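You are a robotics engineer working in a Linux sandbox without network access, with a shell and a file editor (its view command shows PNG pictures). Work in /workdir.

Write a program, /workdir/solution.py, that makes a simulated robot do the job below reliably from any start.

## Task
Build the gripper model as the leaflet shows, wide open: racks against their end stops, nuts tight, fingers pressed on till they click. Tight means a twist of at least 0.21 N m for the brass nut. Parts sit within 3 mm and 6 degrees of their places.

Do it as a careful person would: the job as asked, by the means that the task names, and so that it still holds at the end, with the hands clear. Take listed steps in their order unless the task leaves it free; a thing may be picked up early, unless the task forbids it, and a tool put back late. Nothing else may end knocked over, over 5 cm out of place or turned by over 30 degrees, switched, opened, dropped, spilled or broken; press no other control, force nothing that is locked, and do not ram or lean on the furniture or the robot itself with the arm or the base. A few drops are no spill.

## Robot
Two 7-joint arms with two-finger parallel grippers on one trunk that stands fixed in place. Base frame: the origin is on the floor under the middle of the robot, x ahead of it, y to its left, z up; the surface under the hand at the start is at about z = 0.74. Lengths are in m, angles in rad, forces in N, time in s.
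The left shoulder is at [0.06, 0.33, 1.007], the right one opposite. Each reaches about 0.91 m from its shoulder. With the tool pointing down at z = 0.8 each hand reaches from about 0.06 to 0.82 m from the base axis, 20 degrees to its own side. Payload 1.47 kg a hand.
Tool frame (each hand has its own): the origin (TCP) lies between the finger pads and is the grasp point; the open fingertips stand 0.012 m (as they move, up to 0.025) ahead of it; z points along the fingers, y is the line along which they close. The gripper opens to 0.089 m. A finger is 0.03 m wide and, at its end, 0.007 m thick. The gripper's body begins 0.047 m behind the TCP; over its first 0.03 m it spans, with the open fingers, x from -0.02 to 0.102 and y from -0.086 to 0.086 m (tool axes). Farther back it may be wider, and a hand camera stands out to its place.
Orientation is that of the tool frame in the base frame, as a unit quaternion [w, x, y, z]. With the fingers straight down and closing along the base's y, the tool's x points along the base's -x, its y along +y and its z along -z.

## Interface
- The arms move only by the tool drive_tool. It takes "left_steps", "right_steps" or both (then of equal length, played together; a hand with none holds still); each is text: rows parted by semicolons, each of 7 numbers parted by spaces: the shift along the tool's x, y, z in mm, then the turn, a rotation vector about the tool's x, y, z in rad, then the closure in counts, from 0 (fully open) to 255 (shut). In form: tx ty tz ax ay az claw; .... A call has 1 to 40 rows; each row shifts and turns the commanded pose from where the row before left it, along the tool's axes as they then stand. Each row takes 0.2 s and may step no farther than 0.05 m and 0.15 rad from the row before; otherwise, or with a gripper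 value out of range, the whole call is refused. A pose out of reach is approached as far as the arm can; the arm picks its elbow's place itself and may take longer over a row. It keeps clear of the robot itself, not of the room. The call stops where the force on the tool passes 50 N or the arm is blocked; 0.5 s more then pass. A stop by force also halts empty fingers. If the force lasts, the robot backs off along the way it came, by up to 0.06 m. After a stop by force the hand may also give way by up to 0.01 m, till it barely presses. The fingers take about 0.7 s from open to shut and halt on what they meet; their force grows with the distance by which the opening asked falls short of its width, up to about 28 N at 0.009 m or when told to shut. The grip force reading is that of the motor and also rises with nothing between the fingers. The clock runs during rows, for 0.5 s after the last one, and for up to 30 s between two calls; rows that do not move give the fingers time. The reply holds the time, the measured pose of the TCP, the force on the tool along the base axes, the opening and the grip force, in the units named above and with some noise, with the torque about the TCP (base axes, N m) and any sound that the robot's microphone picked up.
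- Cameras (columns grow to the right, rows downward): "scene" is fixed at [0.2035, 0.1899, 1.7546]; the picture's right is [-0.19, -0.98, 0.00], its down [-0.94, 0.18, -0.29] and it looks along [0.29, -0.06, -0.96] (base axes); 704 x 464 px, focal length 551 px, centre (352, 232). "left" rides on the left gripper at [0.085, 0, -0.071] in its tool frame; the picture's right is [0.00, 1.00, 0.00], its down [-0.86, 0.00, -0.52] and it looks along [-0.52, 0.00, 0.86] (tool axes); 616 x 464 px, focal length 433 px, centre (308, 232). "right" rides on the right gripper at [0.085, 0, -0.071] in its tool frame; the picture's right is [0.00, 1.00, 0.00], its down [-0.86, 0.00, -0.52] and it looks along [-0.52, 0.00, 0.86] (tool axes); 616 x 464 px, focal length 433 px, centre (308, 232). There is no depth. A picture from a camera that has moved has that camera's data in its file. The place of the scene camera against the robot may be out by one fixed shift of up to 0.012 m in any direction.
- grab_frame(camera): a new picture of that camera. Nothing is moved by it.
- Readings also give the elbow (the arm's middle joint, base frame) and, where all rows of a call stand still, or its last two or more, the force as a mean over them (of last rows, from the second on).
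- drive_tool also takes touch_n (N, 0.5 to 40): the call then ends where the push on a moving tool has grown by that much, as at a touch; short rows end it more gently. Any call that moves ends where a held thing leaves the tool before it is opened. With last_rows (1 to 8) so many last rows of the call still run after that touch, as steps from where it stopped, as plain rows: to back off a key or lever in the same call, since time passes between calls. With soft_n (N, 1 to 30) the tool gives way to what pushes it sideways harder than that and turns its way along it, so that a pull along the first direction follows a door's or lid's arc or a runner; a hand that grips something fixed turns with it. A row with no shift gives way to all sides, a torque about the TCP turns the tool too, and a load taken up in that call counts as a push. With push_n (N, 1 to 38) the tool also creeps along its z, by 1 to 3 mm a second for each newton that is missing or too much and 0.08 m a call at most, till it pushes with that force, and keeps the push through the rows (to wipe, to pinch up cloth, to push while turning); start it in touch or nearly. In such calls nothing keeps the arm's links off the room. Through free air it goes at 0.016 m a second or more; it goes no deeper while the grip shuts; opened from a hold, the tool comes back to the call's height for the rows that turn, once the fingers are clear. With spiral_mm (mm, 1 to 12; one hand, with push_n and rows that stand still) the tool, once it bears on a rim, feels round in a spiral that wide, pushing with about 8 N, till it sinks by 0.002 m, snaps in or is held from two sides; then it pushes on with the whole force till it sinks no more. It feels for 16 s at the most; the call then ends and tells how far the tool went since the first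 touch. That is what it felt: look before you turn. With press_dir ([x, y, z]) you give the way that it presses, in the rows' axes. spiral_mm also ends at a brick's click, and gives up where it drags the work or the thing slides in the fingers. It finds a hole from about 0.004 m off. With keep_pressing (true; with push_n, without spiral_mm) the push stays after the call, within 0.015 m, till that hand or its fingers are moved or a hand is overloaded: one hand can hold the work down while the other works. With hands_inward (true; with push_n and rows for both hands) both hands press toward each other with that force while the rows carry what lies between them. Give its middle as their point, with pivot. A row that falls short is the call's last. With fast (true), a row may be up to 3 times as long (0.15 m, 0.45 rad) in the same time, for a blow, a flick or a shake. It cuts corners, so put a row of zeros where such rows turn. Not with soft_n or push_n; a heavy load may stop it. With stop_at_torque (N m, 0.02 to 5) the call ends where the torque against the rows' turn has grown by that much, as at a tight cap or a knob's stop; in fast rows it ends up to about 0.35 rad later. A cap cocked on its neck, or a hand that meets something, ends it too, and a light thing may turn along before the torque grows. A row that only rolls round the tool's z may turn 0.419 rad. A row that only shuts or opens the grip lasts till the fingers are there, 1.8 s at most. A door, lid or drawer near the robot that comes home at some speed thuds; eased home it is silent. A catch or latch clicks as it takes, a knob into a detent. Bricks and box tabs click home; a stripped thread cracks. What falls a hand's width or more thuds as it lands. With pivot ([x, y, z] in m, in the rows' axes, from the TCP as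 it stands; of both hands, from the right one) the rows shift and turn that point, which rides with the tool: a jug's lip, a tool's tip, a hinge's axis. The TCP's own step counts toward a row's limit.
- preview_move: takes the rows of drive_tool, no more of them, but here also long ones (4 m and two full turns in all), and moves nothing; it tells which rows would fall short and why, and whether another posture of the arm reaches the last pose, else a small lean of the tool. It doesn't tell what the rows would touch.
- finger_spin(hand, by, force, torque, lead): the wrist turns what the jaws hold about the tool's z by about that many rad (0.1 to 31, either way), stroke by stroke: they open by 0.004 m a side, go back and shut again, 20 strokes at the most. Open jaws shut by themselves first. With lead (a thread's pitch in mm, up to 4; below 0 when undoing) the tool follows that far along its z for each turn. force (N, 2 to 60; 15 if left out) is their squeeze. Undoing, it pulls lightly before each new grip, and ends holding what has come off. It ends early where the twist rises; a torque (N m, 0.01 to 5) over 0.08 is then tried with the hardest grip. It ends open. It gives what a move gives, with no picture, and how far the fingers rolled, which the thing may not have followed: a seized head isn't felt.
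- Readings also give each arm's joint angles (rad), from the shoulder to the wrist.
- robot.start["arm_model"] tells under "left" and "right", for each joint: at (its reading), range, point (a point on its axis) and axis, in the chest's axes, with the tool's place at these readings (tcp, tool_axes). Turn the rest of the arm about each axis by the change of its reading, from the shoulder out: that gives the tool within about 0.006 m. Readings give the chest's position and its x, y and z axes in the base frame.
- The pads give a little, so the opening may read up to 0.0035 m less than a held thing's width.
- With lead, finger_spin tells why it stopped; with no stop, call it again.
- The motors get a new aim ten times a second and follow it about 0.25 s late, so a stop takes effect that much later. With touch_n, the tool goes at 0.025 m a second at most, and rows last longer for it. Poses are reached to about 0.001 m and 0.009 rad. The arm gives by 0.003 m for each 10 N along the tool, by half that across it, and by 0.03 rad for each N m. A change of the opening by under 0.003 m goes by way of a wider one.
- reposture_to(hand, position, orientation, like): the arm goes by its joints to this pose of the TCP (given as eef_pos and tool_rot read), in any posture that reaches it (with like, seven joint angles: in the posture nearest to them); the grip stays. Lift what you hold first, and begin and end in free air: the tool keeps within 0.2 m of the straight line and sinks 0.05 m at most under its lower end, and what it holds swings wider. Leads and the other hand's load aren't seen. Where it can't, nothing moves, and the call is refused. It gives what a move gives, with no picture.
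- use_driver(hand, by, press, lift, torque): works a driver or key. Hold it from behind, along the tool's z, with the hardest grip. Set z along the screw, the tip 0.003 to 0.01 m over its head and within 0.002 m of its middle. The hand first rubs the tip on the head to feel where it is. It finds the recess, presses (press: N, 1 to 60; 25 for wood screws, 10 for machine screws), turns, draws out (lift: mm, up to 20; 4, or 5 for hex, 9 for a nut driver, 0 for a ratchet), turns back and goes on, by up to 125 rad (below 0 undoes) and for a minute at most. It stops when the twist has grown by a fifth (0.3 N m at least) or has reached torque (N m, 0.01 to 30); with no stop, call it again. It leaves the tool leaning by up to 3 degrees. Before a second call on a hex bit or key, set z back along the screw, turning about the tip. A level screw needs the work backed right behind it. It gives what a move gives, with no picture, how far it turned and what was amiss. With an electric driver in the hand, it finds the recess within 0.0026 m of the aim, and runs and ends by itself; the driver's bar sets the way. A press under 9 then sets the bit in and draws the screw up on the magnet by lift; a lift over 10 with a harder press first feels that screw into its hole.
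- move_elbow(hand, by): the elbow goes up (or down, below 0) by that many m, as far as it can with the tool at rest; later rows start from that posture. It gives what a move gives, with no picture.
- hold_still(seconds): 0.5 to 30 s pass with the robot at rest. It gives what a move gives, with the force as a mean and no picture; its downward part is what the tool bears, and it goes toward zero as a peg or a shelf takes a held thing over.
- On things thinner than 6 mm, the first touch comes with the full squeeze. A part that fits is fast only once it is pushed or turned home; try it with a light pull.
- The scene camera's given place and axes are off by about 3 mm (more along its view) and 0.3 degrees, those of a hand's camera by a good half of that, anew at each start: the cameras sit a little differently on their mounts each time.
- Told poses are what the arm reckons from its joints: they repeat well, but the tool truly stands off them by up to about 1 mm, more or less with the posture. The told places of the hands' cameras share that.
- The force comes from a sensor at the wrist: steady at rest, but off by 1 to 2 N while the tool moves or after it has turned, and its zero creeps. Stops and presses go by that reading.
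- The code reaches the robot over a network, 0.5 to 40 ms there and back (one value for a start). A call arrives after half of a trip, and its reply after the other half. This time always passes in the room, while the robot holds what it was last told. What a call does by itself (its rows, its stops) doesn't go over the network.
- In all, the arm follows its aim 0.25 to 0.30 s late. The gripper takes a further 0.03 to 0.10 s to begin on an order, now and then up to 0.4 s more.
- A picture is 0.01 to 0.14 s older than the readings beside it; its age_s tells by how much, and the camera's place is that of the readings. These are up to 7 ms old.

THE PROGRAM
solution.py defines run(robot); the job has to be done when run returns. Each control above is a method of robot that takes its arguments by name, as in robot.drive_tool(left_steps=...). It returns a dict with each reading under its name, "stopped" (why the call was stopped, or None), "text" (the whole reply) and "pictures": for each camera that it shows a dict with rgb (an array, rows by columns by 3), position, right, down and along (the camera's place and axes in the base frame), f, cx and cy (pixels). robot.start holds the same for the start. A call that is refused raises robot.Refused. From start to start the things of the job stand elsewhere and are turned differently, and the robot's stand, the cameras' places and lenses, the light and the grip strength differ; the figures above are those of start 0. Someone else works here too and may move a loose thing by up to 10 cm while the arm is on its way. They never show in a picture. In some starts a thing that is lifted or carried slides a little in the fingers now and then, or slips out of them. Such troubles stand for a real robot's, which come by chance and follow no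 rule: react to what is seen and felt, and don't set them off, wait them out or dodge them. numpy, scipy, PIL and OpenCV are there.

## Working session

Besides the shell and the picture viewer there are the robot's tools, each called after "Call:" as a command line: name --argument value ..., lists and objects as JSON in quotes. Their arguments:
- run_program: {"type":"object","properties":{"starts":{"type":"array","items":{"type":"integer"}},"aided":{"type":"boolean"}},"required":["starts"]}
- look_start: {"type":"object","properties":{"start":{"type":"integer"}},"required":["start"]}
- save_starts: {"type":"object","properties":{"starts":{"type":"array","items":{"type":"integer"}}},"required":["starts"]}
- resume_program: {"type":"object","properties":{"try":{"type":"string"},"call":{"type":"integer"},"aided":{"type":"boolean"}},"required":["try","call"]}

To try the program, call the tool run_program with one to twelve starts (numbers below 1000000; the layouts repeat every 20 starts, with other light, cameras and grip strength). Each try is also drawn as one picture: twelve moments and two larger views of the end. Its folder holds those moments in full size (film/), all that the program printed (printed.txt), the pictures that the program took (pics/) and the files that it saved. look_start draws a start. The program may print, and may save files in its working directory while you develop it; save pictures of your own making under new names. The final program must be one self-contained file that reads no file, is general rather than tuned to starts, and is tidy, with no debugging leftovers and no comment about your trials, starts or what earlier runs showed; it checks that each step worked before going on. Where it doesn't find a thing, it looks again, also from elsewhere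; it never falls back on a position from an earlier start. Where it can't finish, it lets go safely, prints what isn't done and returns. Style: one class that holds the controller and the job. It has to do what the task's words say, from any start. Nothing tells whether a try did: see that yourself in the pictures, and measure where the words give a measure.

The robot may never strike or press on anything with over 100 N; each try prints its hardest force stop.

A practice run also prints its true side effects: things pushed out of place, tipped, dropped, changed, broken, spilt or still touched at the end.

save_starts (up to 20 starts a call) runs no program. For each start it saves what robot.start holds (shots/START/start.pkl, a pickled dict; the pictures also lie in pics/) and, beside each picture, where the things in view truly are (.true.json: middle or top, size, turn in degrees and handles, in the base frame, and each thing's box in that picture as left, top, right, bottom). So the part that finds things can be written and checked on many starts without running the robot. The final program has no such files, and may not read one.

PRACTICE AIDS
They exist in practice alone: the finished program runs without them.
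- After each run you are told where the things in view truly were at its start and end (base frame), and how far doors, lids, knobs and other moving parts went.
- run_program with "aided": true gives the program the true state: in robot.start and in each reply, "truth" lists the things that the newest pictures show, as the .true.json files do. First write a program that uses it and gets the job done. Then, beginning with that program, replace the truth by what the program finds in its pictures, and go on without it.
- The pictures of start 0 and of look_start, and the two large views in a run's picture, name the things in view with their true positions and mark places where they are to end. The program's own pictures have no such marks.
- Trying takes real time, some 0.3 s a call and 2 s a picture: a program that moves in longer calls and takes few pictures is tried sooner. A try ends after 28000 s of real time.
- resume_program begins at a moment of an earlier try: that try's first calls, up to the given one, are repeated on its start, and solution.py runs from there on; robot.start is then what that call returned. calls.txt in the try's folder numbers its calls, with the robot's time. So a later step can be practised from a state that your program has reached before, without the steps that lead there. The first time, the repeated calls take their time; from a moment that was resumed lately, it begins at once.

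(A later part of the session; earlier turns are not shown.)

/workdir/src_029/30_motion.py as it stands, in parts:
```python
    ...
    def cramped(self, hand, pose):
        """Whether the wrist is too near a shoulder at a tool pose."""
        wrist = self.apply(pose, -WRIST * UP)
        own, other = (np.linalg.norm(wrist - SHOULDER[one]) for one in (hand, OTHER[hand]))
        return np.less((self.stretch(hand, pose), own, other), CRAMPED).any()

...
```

Call:
run_program --starts '[45,103,101,102]' --aided true

```text
start 45: the program ran to its end; ended at 1176 s after 547 calls; force stops 0; side effects: none; picture: runs/029_start45/film.png
truly, at the start (base frame, m): gripper housing middle [0.307, -0.022, 0.791], turned 70.0 degrees; thrust ring middle [0.248, 0.305, 0.744], turned 125.0 degrees; pinion middle [0.369, -0.22, 0.76], turned 77.0 degrees; cover plate middle [0.508, -0.05, 0.756], turned -2.0 degrees; guide bar middle [0.513, 0.043, 0.76], turned 16.0 degrees; gear rack middle [0.427, 0.268, 0.77], turned 65.0 degrees; finger pad middle [0.564, 0.147, 0.751], turned 153.0 degrees; guide bar middle [0.414, -0.155, 0.76], turned 179.0 degrees; gear rack middle [0.471, -0.297, 0.77], turned -108.0 degrees; finger pad middle [0.56, -0.303, 0.751], turned -12.0 degrees; brass nut middle [0.3, 0.15, 0.759], turned 32.0 degrees; gripper finger middle [0.361, 0.211, 0.777], turned -95.0 degrees; brass nut middle [0.266, -0.273, 0.759], turned 39.0 degrees; gripper finger middle [0.348, -0.344, 0.777], turned -99.0 degrees; gripper kit board middle [0.4, -0.05, 0.746], turned -90.0 degrees; yellow plug middle [0.477, 0.327, 0.746], turned -11.0 degrees
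truly, at the end (base frame, m): gripper housing middle [0.307, -0.022, 0.791], turned 70.0 degrees; pinion middle [0.307, -0.022, 0.814], turned 129.0 degrees; cover plate middle [0.307, -0.022, 0.818], turned 70.0 degrees; guide bar middle [0.267, -0.007, 0.806], turned -111.0 degrees; gear rack middle [0.313, -0.038, 0.816], turned 70.0 degrees; finger pad middle [0.318, 0.004, 0.869], turned -111.0 degrees; guide bar middle [0.348, -0.037, 0.806], turned -110.0 degrees; gear rack middle [0.302, -0.006, 0.816], turned -111.0 degrees; finger pad middle [0.298, -0.048, 0.869], turned 68.0 degrees; brass nut middle [0.266, -0.007, 0.83], turned -112.0 degrees; gripper finger middle [0.323, 0.017, 0.849], turned -111.0 degrees; brass nut middle [0.348, -0.037, 0.83], turned -56.0 degrees; gripper finger middle [0.293, -0.062, 0.849], turned 69.0 degrees; yellow lead middle [0.495, 0.445, 0.742]; yellow plug middle [0.477, 0.327, 0.746], turned -11.0 degrees; yellow plug middle [0.512, 0.327, 0.746], turned -42.0 degrees
18 [ 0.38  0.84 14.41] [0.3 0.5 0.4] [-0.01, -0.03, 0.0] []
[1088] hold [-0.34  0.25  0.89] 0.66 free [0.02 0.22 1.14] [-0.    3.43  0.07] 0.64
[1088] track [ 0.09 -0.11  0.12] [307.85 -21.45 797.73] yaw 69.4 tilt 0.2 0.64 1
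[1088] measure finger [-41.56   1.22  26.06] yaw -1.0 tilt 0.0 [0.74 0.27 0.43 0.26]
[1089] hover [-1.26  0.07 -0.59]
[1092] sink 18 [ 0.95  0.74 -0.46] [-2.8 -3.9 14.1] [-0.18, -0.04, -0.04] []
[1093] eased [ 1.05  0.64 -0.36] [-0.5  0.1  5.6]
[1094] eased [ 1.05  0.54 -0.36] [0.2 1.  3.2]
[1095] eased [ 0.55 -0.16 -0.26] [0.2 1.  2.3]
[1097] pushed 2.3 -1.3 []
[1100] track [ 0.   -0.09 -0.01] [307.81 -21.54 797.75] yaw 69.5 tilt 0.1 0.59 1
[1100] measure finger [-42.77   0.48  26.06] yaw -0.7 tilt 0.0 [0.84 0.79 0.56 0.31]
[1100] measure pad [-27.82   0.48  60.06] yaw -1.6 tilt 0.0 [0.63]
[1100] slide pad -0.2
The pad is in its place.
[1115] inspect left pad 0.71 0.7 [564.81 147.65 740.77] yaw 152.5 tilt 0.0
[1125] slot [0.94 0.99 0.99 0.6 ] 4 True [ 0. -1. -0.  1.]
[1125] direct left [-0.  -0.  14.5] 14 16 lean 0 to [317.73   4.31 857.71] yaw -110.5 tilt 0.1
[1133] pre [0.3 0.5] 0.58
[1137] gripped 14.3 of 14 off [ 0.41 -0.19 -0.43] [0.  0.  0.1]
[1145] hold [-0.28  0.23  1.06] 0.52 free [-0.52  0.29  0.95] [ 0.   -2.45 -0.13] 0.58
[1145] track [0.33 0.15 0.01] [308.07 -21.8  797.74] yaw 69.6 tilt 0.1 0.6 1
[1145] measure finger [41.75 -0.58 26.03] yaw 179.2 tilt 0.0 [0.65 0.31 0.29 0.31]
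[1146] hold [-0.05 -0.29  0.97] 0.52 free [-0.35 -0.27  0.99] [ 0.01 -2.16 -0.15] 0.6
[1146] track [-0.09 -0.1   0.11] [308.02 -21.67 797.63] yaw 69.6 tilt 0.2 0.59 1
[1146] measure finger [41.85 -0.7  26.03] yaw 179.3 tilt 0.0 [0.66 0.37 0.31 0.3 ]
[1148] hover [0.1  0.39 0.37]
[1151] sink 18 [ 0.9  -0.97  0.07] [-4.1  4.6 15.6] [0.08, 0.21, -0.01] []
[1152] eased [ 0.7  -0.97  0.07] [-0.6  2.3  7.8]
[1152] eased [ 0.5  -0.67  0.17] [-0.1 -0.6  2.3]
[1154] pushed 1.2 -1.1 []
[1157] track [ 0.22 -0.36 -0.05] [308.36 -21.41 797.68] yaw 69.6 tilt 0.1 0.57 1
[1157] measure finger [42.36 -1.13 26.03] yaw 179.7 tilt 0.0 [0.77 0.55 0.49 0.3 ]
[1157] measure pad [27.52 -0.44 60.03] yaw 179.0 tilt 0.0 [0.54]
[1157] slide pad 0.2
The pad is in its place.
[1170] track [ 0.48 -0.38 -0.12] [307.76 -21.41 797.86] yaw 69.5 tilt 0.2 0.63 1
[1170] measure finger [-42.75   0.08  26.05] yaw -0.9 tilt 0.0 [0.69 0.69 0.69 0.23]
[1170] measure pad [-27.82  -0.31  60.05] yaw -1.7 tilt 0.0 [0.36]
[1170] slide pad -0.2
The pad is in its place.
The gripper model is built.

start 103: the program ran to its end; ended at 1496 s after 770 calls; force stops 0; side effects: none; picture: runs/029_start103/film.png
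truly, at the start (base frame, m): gripper housing middle [0.338, 0.076, 0.791], turned 90.0 degrees; thrust ring middle [0.216, 0.357, 0.744], turned 28.0 degrees; pinion middle [0.303, -0.173, 0.76], turned -35.0 degrees; cover plate middle [0.525, 0.017, 0.756], turned -28.0 degrees; guide bar middle [0.471, 0.241, 0.76], turned -151.0 degrees; gear rack middle [0.422, 0.358, 0.77], turned 85.0 degrees; finger pad middle [0.221, 0.076, 0.747], turned 19.0 degrees; guide bar middle [0.548, -0.231, 0.76], turned 3.0 degrees; gear rack middle [0.428, -0.149, 0.77], turned -79.0 degrees; finger pad middle [0.218, -0.046, 0.751], turned 58.0 degrees; brass nut middle [0.302, 0.39, 0.747], turned -154.0 degrees; gripper finger middle [0.345, 0.25, 0.777], turned 99.0 degrees; brass nut middle [0.238, -0.218, 0.75], turned 104.0 degrees; gripper finger middle [0.366, -0.257, 0.777], turned 21.0 degrees; gripper kit board middle [0.4, 0.05, 0.746], turned -90.0 degrees; green t-shirt middle [0.59, -0.493, 0.765], its own corners (two of the hem, then the upper outer ends) [[0.628, -0.508, 0.742], [0.587, -0.458, 0.779], [0.568, -0.386, 0.758], [0.642, -0.598, 0.741]], the middle of its top edge [0.471, -0.44, 0.745], 23% lying open
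truly, at the end (base frame, m): gripper housing middle [0.338, 0.076, 0.791], turned 90.0 degrees; pinion middle [0.338, 0.076, 0.814], turned -1.0 degrees; cover plate middle [0.338, 0.076, 0.818], turned 90.0 degrees; guide bar middle [0.381, 0.076, 0.806], turned 90.0 degrees; gear rack middle [0.327, 0.09, 0.816], turned -90.0 degrees; finger pad middle [0.337, 0.104, 0.869], turned 88.0 degrees; guide bar middle [0.294, 0.077, 0.806], turned 90.0 degrees; gear rack middle [0.349, 0.063, 0.816], turned 90.0 degrees; finger pad middle [0.337, 0.049, 0.869], turned 89.0 degrees; brass nut middle [0.294, 0.077, 0.83], turned 89.0 degrees; gripper finger middle [0.338, 0.119, 0.849], turned -91.0 degrees; brass nut middle [0.381, 0.076, 0.83], turned 56.0 degrees; gripper finger middle [0.337, 0.034, 0.849], turned 90.0 degrees; yellow plug middle [0.477, 0.427, 0.746], turned -11.0 degrees; yellow lead middle [0.495, 0.545, 0.742]; yellow plug middle [0.512, 0.427, 0.746], turned -42.0 degrees
 0.1  5.1]
[1365] eased [ 0.53  0.86 -0.67] [0.4 1.  3.1]
[1365] eased [ 0.43 -0.04 -0.87] [0.2 1.3 2.2]
[1367] pushed 0.6 -1.4 []
[1370] track [-0.17  0.02 -0.18] [338.29  76.4  798.23] yaw 89.8 tilt 0.2 0.64 1
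[1370] measure finger [-42.49   0.63  26.01] yaw 0.1 tilt 0.0 [0.87 0.56 0.6  0.35]
[1370] measure pad [-27.66   0.66  60.02] yaw -0.5 tilt 0.0 [0.73]
[1370] slide pad 0.1
The pad is in its place.
[1387] inspect left pad 0.71 0.72 [232.29  77.27 746.71] yaw 176.5 tilt 90.0
[1399] slot [0.6  0.87 0.94 0.8 ] 5 True [-0.  0.  0. -0.]
[1403] regrip left [ 3.03  0.   12.75] 22 16 lean 30 to [369.52 250.13 752.  ] yaw 100.0 tilt 0.0
[1410] pre [0.4 0.1] 0.52
[1414] gripped 21.8 of 22 off [-0.42  0.24 -0.36] [ 0.1  0.  -0.1]
[1423] hold [-1.46 -0.21  0.23] 0.59 free [-1.49 -0.21  0.26] [-0.01  0.07  0.39] 0.58
[1426] set down [0.66 0.52 0.55] [0.1 0.2 0.2]
[1440] inspect left pad 0.72 0.68 [369.89 250.74 751.57] yaw 99.6 tilt 0.0
[1451] slot [1.03 1.01 1.06 0.6 ] 4 True [ 0. -1. -0.  1.]
[1451] direct left [0. 0. 3.] 14 16 lean 0 to [338.4  103.97 858.25] yaw 89.8 tilt 0.2
[1456] pre [0.3 0.1] 0.56
[1460] gripped 14.1 of 14 off [ 0.09 -0.06  0.46] [ 0.  -0.1  0.1]
[1466] hold [-0.67  0.   -0.22] 0.49 free [-0.71  0.   -0.22] [ 0.   -0.27 -0.03] 0.49
[1466] track [-0.75  0.84 -0.01] [337.53  75.56 798.25] yaw 89.6 tilt 0.1 0.58 1
[1466] measure finger [42.66 -0.4  26.05] yaw 178.9 tilt 0.0 [0.66 0.35 0.3  0.25]
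[1467] hold [-0.29  0.   -0.25] 0.46 free [-0.36  0.   -0.27] [ 0.   -0.68 -0.05] 0.43
[1467] track [ 0.14 -0.05  0.04] [337.67  75.61 798.21] yaw 89.6 tilt 0.2 0.53 1
[1467] measure finger [42.64 -0.39 26.05] yaw 178.7 tilt 0.0 [0.6  0.3  0.3  0.26]
[1469] hover [ 0.67 -0.25  0.33]
[1472] sink 18 [ 0.44 -0.26 -1.57] [-2.6  3.7 14.6] [0.11, 0.2, -0.03] []
[1473] eased [-0.26 -0.26 -1.37] [-0.4  1.1  6.2]
[1473] eased [-0.36  0.04 -1.27] [ 0.5 -1.1  2.3]
[1475] pushed 1.1 -1.2 []
[1478] track [ 0.13 -0.07  0.07] [337.81  75.68 798.14] yaw 89.6 tilt 0.2 0.56 1
[1478] measure finger [42.53 -0.51 26.05] yaw 178.9 tilt 0.0 [0.76 0.46 0.49 0.29]
[1478] measure pad [27.78 -0.15 60.06] yaw 178.0 tilt 0.0 [0.56]
[1478] slide pad 0.0
The pad is in its place.
[1491] track [ 0.42  0.59 -0.16] [337.88  76.38 798.36] yaw 89.9 tilt 0.1 0.7 1
[1491] measure finger [-42.47   0.56  26.  ] yaw -0.2 tilt 0.0 [0.84 0.84 0.45 0.3 ]
[1491] measure pad [-27.76   0.78  60.01] yaw -0.4 tilt 0.0 [0.37]
[1491] slide pad 0.1
The pad is in its place.
The gripper model is built.

start 101: the program ran to its end; ended at 1705 s after 984 calls; force stops 0; side effects: none; picture: runs/029_start101/film.png
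truly, at the start (base frame, m): gripper housing middle [0.485, 0.048, 0.791], turned -80.0 degrees; thrust ring middle [0.39, 0.268, 0.756], turned 5.0 degrees; pinion middle [0.561, -0.279, 0.756], turned 93.0 degrees; cover plate middle [0.271, 0.158, 0.756], turned 28.0 degrees; guide bar middle [0.463, 0.2, 0.76], turned 22.0 degrees; gear rack middle [0.476, 0.313, 0.77], turned -11.0 degrees; finger pad middle [0.367, 0.11, 0.763], turned 151.0 degrees; guide bar middle [0.271, -0.323, 0.76], turned 88.0 degrees; gear rack middle [0.445, -0.245, 0.77], turned -89.0 degrees; finger pad middle [0.272, -0.05, 0.763], turned -162.0 degrees; brass nut middle [0.293, 0.335, 0.755], turned 3.0 degrees; gripper finger middle [0.376, 0.359, 0.751], turned 172.0 degrees; brass nut middle [0.295, -0.192, 0.759], turned 75.0 degrees; gripper finger middle [0.363, -0.261, 0.777], turned -84.0 degrees; gripper kit board middle [0.4, 0.0, 0.746], turned -90.0 degrees; yellow plug middle [0.477, 0.377, 0.746], turned -11.0 degrees
truly, at the end (base frame, m): gripper housing middle [0.485, 0.048, 0.791], turned -81.0 degrees; pinion middle [0.485, 0.048, 0.814], turned 128.0 degrees; cover plate middle [0.486, 0.048, 0.818], turned 99.0 degrees; guide bar middle [0.442, 0.041, 0.806], turned -81.0 degrees; gear rack middle [0.472, 0.06, 0.816], turned -81.0 degrees; finger pad middle [0.472, 0.051, 0.833], turned 134.0 degrees; guide bar middle [0.528, 0.055, 0.806], turned 99.0 degrees; gear rack middle [0.498, 0.037, 0.816], turned 99.0 degrees; finger pad middle [0.272, -0.05, 0.763], turned -162.0 degrees; brass nut middle [0.528, 0.056, 0.83], turned -88.0 degrees; gripper finger middle [0.492, 0.006, 0.849], turned 99.0 degrees; brass nut middle [0.442, 0.041, 0.83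], turned -26.0 degrees; gripper finger middle [0.479, 0.09, 0.849], turned -81.0 degrees; yellow plug middle [0.477, 0.377, 0.746], turned -11.0 degrees; yellow lead middle [0.495, 0.495, 0.742]; yellow plug middle [0.512, 0.377, 0.746], turned -42.0 degrees
 tilt 0.0 0.76 0.59
[1390] inspect left pad 0.31 0.64 [471.83  50.83 844.08] yaw -45.8 tilt 176.6
[1390] stock [('pad', 0.64), ('pad', 0.68)] missing []
[1398] inspect left pad 0.64 0.68 [472.03  50.86 844.32] yaw -45.9 tilt 179.0
[1398] slot [0.15 0.6  0.6  0.6 ] 2 True [-1.  0. -0.  1.]
Trying again: there is no good grip on the pad.
[1431] housing [484.55  48.19 798.  ] yaw 99.3 tilt 0.0 0.71 0.59
[1446] inspect left pad 0.22 0.68 [471.81  50.87 844.28] yaw -46.7 tilt 178.8
[1446] stock [('pad', 0.68), ('pad', 0.7)] missing []
[1454] inspect left pad 0.68 0.69 [472.04  50.78 844.18] yaw -45.8 tilt 178.7
[1454] slot [0.12 0.6  0.6  0.6 ] 2 True [-1.  0. -0.  1.]
Trying again: there is no good grip on the pad.
[1487] housing [484.73  48.39 798.  ] yaw 99.3 tilt 0.0 0.73 0.58
[1502] inspect left pad 0.21 0.64 [471.96  51.1  844.06] yaw -45.3 tilt 175.7
[1502] stock [('pad', 0.64), ('pad', 0.69)] missing []
[1510] inspect left pad 0.64 0.68 [472.11  50.68 844.47] yaw -45.8 tilt 178.6
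[1510] slot [0.13 0.6  0.6  0.6 ] 2 True [-1.  0. -0.  1.]
Trying again: there is no good grip on the pad.
[1542] housing [484.33  48.12 798.  ] yaw 99.2 tilt 0.0 0.66 0.54
[1558] inspect left pad 0.19 0.65 [471.95  50.83 844.18] yaw -46.7 tilt 178.4
[1558] stock [('pad', 0.65), ('pad', 0.7)] missing []
[1566] inspect left pad 0.65 0.68 [472.09  50.83 844.5 ] yaw -45.9 tilt 178.2
[1566] slot [0.12 0.6  0.6  0.6 ] 2 True [-1.  0. -0.  1.]
Trying again: there is no good grip on the pad.
[1600] housing [484.66  48.36 798.  ] yaw 99.4 tilt 0.0 0.76 0.58
[1616] inspect left pad 0.31 0.64 [471.89  50.96 844.39] yaw -46.5 tilt 176.3
[1616] stock [('pad', 0.64), ('pad', 0.68)] missing []
[1623] inspect left pad 0.64 0.68 [472.01  50.83 844.45] yaw -45.7 tilt 179.0
[1623] slot [0.13 0.6  0.6  0.6 ] 2 True [-1.  0. -0.  1.]
Trying again: there is no good grip on the pad.
[1657] housing [484.53  48.27 798.  ] yaw 99.3 tilt 0.0 0.71 0.6
[1671] inspect left pad 0.33 0.42 [471.01  54.12 838.46] yaw -52.0 tilt 174.2
[1678] inspect left pad 0.27 0.12 [433.48 103.78 820.02] yaw 101.1 tilt 180.0
[1686] inspect left pad 0.22 0.12 [501.97  86.75 798.48] yaw 85.4 tilt 0.0
[1693] inspect left pad 0.22 0.65 [471.98  50.65 844.73] yaw -46.4 tilt 176.6
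[1693] stock [('pad', 0.65), ('pad', 0.7)] missing []
[1700] inspect left pad 0.65 0.68 [471.91  50.7  844.36] yaw -45.4 tilt 178.7
[1700] slot [0.14 0.6  0.6  0.6 ] 2 True [-1.  0. -0.  1.]
Stopped: there is no good grip on the pad. Not done: pad, pad.

start 102: the program ran to its end; ended at 1531 s after 925 calls; force stops 0; side effects: none; picture: runs/029_start102/film.png
truly, at the start (base frame, m): gripper housing middle [0.475, 0.05, 0.791], turned -90.0 degrees; thrust ring middle [0.307, 0.079, 0.744], turned -126.0 degrees; pinion middle [0.493, -0.291, 0.748], turned 180.0 degrees; cover plate middle [0.611, 0.013, 0.756], turned -44.0 degrees; guide bar middle [0.619, 0.165, 0.76], turned 50.0 degrees; gear rack middle [0.577, 0.275, 0.77], turned 8.0 degrees; finger pad middle [0.371, 0.35, 0.763], turned 12.0 degrees; guide bar middle [0.612, -0.223, 0.76], turned 116.0 degrees; gear rack middle [0.538, -0.16, 0.77], turned 87.0 degrees; finger pad middle [0.578, -0.068, 0.763], turned 12.0 degrees; brass nut middle [0.339, 0.301, 0.75], turned 143.0 degrees; gripper finger middle [0.507, 0.361, 0.777], turned 110.0 degrees; brass nut middle [0.33, -0.246, 0.747], turned -32.0 degrees; gripper finger middle [0.428, -0.27, 0.777], turned 122.0 degrees; gripper kit board middle [0.5, 0.05, 0.746], turned -90.0 degrees; yellow plug middle [0.577, 0.427, 0.746], turned -11.0 degrees
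truly, at the end (base frame, m): gripper housing middle [0.476, 0.051, 0.791], turned -89.0 degrees; thrust ring middle [0.476, 0.051, 0.802], turned -132.0 degrees; pinion middle [0.476, 0.051, 0.814], turned -59.0 degrees; cover plate middle [0.611, 0.013, 0.756], turned -44.0 degrees; guide bar middle [0.52, 0.051, 0.806], turned 90.0 degrees; gear rack middle [0.487, 0.038, 0.816], turned 90.0 degrees; finger pad middle [0.371, 0.35, 0.763], turned 12.0 degrees; guide bar middle [0.432, 0.05, 0.806], turned 91.0 degrees; gear rack middle [0.452, 0.027, 0.837], turned -104.0 degrees; finger pad middle [0.578, -0.068, 0.763], turned 13.0 degrees; brass nut middle [0.338, 0.301, 0.75], turned 143.0 degrees; gripper finger middle [0.507, 0.361, 0.777], turned 110.0 degrees; brass nut middle [0.33, -0.246, 0.747], turned -32.0 degrees; gripper finger middle [0.428, -0.27, 0.777], turned 122.0 degrees; yellow plug middle [0.577, 0.427, 0.746], turned -11.0 degrees; yellow lead middle [0.595, 0.544, 0.742]
0. 16.] 18 16 lean 0 to [477.07 101.65 797.95] yaw -90.1 tilt 0.4
[1170] pre [0.8 0.1] 0.66
[1173] gripped 17.9 of 18 off [-0.61  0.01 -0.24] [-0.1  0.2  0. ]
[1183] INJECT drop rack 15 20 [ 5.  3. 92.]
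Trying again: injected drop.
[1208] housing [475.96  50.51 798.  ] yaw 90.2 tilt 0.0 0.79 0.36
[1227] inspect right pad 0.61 0.74 [580.54 -78.01 762.39] yaw -167.6 tilt 90.0
[1238] inspect left pad 0.6 0.64 [371.75 349.3  751.97] yaw 11.1 tilt 0.0
[1248] inspect left nut 0.55 0.77 [342.31 300.   744.33] yaw -5.8 tilt 22.5
[1257] inspect left rack 0.18 0.15 [725.25 416.4  752.35] yaw 84.6 tilt 90.0
[1268] inspect left rack 0.16 0.11 [435.98  62.72 814.69] yaw -2.7 tilt 91.8
[1268] stock [('cover', 0.84), ('finger', 0.66), ('nut', 0.66), ('finger', 0.64), ('pad', 0.74), ('pad', 0.64), ('nut', 0.77)] missing ['rack']
[1292] housing [476.19  50.63 798.  ] yaw 90.2 tilt 0.0 0.77 0.34
[1292] stock [('cover', 0.75), ('finger', 0.69), ('nut', 0.68), ('pad', 0.68), ('finger', 0.66), ('pad', 0.65), ('nut', 0.65)] missing ['rack']
[1329] housing [475.87  50.26 798.  ] yaw 90.4 tilt 0.0 0.81 0.37
[1353] inspect right pad 0.61 0.75 [580.46 -78.23 762.03] yaw -167.7 tilt 90.0
[1364] inspect left nut 0.6 0.78 [342.17 300.   743.72] yaw -6.2 tilt 22.2
[1373] inspect left rack 0.25 0.16 [467.19  76.4  807.2 ] yaw 125.1 tilt 90.0
[1373] stock [('cover', 0.73), ('finger', 0.67), ('nut', 0.67), ('finger', 0.63), ('pad', 0.63), ('pad', 0.75), ('nut', 0.78)] missing ['rack']
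[1400] housing [476.26  50.93 798.  ] yaw 90.3 tilt 0.0 0.77 0.37
[1423] inspect left nut 0.54 0.76 [342.03 299.96 743.97] yaw 24.6 tilt 22.2
[1423] stock [('cover', 0.71), ('nut', 0.67), ('finger', 0.66), ('pad', 0.65), ('finger', 0.63), ('pad', 0.62), ('nut', 0.76)] missing ['rack']
[1446] housing [476.22  50.73 798.  ] yaw 90.2 tilt 0.0 0.79 0.36
[1468] inspect left pad 0.61 0.63 [371.53 349.42 752.24] yaw 10.6 tilt 0.0
[1481] inspect right pad 0.58 0.73 [580.73 -78.69 761.79] yaw -167.5 tilt 90.0
[1494] inspect left nut 0.56 0.76 [341.95 300.13 743.7 ] yaw 25.0 tilt 22.0
[1494] stock [('cover', 0.79), ('nut', 0.68), ('finger', 0.66), ('finger', 0.63), ('pad', 0.63), ('pad', 0.73), ('nut', 0.76)] missing ['rack']
[1517] housing [476.08  50.48 798.  ] yaw 90.1 tilt 0.0 0.76 0.36
[1517] stock [('cover', 0.73), ('nut', 0.67), ('finger', 0.67), ('pad', 0.67), ('finger', 0.66), ('nut', 0.64), ('pad', 0.62)] missing ['rack']
Stopped: no rack was found. Not done: rack, cover, nut, nut, finger, finger, pad, pad.
```

```bash
cd /workdir; for s in 45 103 101 102; do echo == $s; grep -E "INJECT|Trying|SHORT|met |undo|regrip|FLIP|flip|lower grip|spiral" runs/029_start$s/printed.txt | grep -v "no good grip on the pad" | cut -c1-175 | head -32; done
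```

```text
== 45
[148] FLIP right [ 390.39 -254.62  773.02] yaw -120.1 tilt 100.0
[332] regrip right [ 5.81 -1.56  1.53] 40.4 16 lean 45 to [ 302.3  -206.78  771.13] yaw 18.1 tilt 70.0
== 103
[164] regrip left [-6.05 -0.    4.59] 22 16 lean 15 to [489.58 150.2  752.  ] yaw -120.0 tilt 0.0
Trying again: the fingers did not close well on the pinion.
Trying again: the right hand was stopped in row 7 (right hand): the held thing left the tool; the commanded pose is now the measured one.
Trying again: the right hand was stopped in row 3 (right hand): the held thing left the tool; the commanded pose is now the measured one.
[832] lower grip 6.9 28.9 [-1.8  1.3  0.4]
Trying again: the left hand was stopped in row 16 (left hand): the held thing left the tool; the commanded pose is now the measured one.
[1403] regrip left [ 3.03  0.   12.75] 22 16 lean 30 to [369.52 250.13 752.  ] yaw 100.0 tilt 0.0
== 101
[186] regrip right [5.85 1.57 4.59] 40.4 16 lean 12 to [ 369.08 -119.72  752.  ] yaw 60.0 tilt 0.0
Trying again: the fingers did not close well on the bar.
Trying again: the left hand was stopped in row 2 (left hand): the held thing left the tool; the commanded pose is now the measured one.
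[825] regrip left [-1.21 -0.32  7.83] 29 16 lean 60 to [428.65 240.35 752.  ] yaw -120.0 tilt 0.0
[1023] regrip left [-0.   -3.87 12.7 ] 42 16 lean 30 to [428.65 240.35 752.  ] yaw 20.0 tilt 0.0
[1043] INJECT drop finger 16 28 [260.  40.  79.]
Trying again: injected drop.
[1089] regrip left [-0.   -3.87 12.7 ] 42 16 lean 30 to [428.65 240.35 752.  ] yaw 20.0 tilt 0.0
Trying again: the right hand was stopped in row 15 (right hand): the held thing left the tool; the commanded pose is now the measured one.
[1296] INJECT drop pad 19 23 [-15.  13. 137.]
Trying again: injected drop.
== 102
[208] INJECT drop pinion 10 14 [-76.  -4.  90.]
Trying again: injected drop.
[332] regrip right [-1.56 -5.81  1.53] 40.4 16 lean 45 to [ 417.09 -147.59  771.13] yaw 75.2 tilt 70.0
[390] INJECT drop pinion 8 10 [ 0. -1. 93.]
Trying again: injected drop.
[495] regrip left [-5.81 -1.56  1.53] 40.4 16 lean 45 to [419.28 227.23 771.13] yaw 161.9 tilt 70.0
[558] INJECT drop pinion 10 14 [35. 13. 82.]
Trying again: injected drop.
[653] regrip left [0.  0.  9.5] 16 16 lean 0 to [426.38 229.82 752.  ] yaw 40.0 tilt 0.0
Trying again: the right hand was stopped in row 2 (right hand): the held thing left the tool; the commanded pose is now the measured one.
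Trying again: the right hand was stopped in row 9 (right hand): the held thing left the tool; the commanded pose is now the measured one.
[1052] INJECT drop rack 15 29 [-87. -21.  93.]
Trying again: injected drop.
[1183] INJECT drop rack 15 20 [ 5.  3. 92.]
Trying again: injected drop.
```

```bash
cd /workdir && cat dev/final.py && python3 dev/final.py && wc solution.py
```

```text
import glob,ast,re,sys
src=''.join(open(f).read() for f in sorted(glob.glob('/workdir/src/[0-9]*.py')))
src=''.join(l for l in src.splitlines(True) if not l.rstrip().endswith('# dbg'))
src=re.sub(r'\n\n\n(    # ---)',r'\n\n\1',src)
open('/workdir/solution.py','w').write(src)
tree=ast.parse(src)
for i,l in enumerate(src.splitlines(),1):
    if len(l)>120: print('long',i,len(l),l.strip()[:70])
    if l!=l.rstrip(): print('trailing',i)
    if re.search(r'\b(say|desc|sounds|truth|dbg)\(|dbg|truth',l): print('dbg?',i,l)
loads={n.id for n in ast.walk(tree) if isinstance(n,ast.Name) and isinstance(n.ctx,ast.Load)}
attrs_l={n.attr for n in ast.walk(tree) if isinstance(n,ast.Attribute) and isinstance(n.ctx,ast.Load)}
attrs_s={n.attr for n in ast.walk(tree) if isinstance(n,ast.Attribute) and isinstance(n.ctx,ast.Store)}
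kw={k.arg for n in ast.walk(tree) if isinstance(n,ast.Call) and getattr(n.func,'id','')=='Record' for k in n.keywords if k.arg}
print('attrs never read',(attrs_s|kw)-attrs_l)
for n in tree.body:
    if isinstance(n,ast.Assign):
        for t in ast.walk(n):
            if isinstance(t,ast.Name) and isinstance(t.ctx,ast.Store) and t.id not in loads: print('unused const',t.id)
    if isinstance(n,(ast.Import,ast.ImportFrom)):
        for a in n.names:
            if (a.asname or a.name) not in loads: print('unused import',a.name)
cls=[n for n in tree.body if isinstance(n,ast.ClassDef)][0]
meths={f.name for f in cls.body if isinstance(f,ast.FunctionDef)}
selfl={n.attr for n in ast.walk(tree) if isinstance(n,ast.Attribute) and getattr(n.value,'id','')=='self' and isinstance(n.ctx,ast.Load)}
print('undefined self attrs',selfl-meths-attrs_s)
for f in cls.body:
    if isinstance(f,ast.FunctionDef):
        if f.name not in attrs_l and f.name!='__init__': print('unused method',f.name)
        st={n.id for n in ast.walk(f) if isinstance(n,ast.Name) and isinstance(n.ctx,ast.Store)}|{a.arg for a in f.args.args}
        ld={n.id for n in ast.walk(f) if isinstance(n,ast.Name) and isinstance(n.ctx,ast.Load)}
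        u=st-ld-{'_'}
        if u: print('unused in',f.name,u)
print(len(src.splitlines()),'lines')
attrs never read set()
undefined self attrs set()
1819 lines
  1819  11951 100624 solution.py
```

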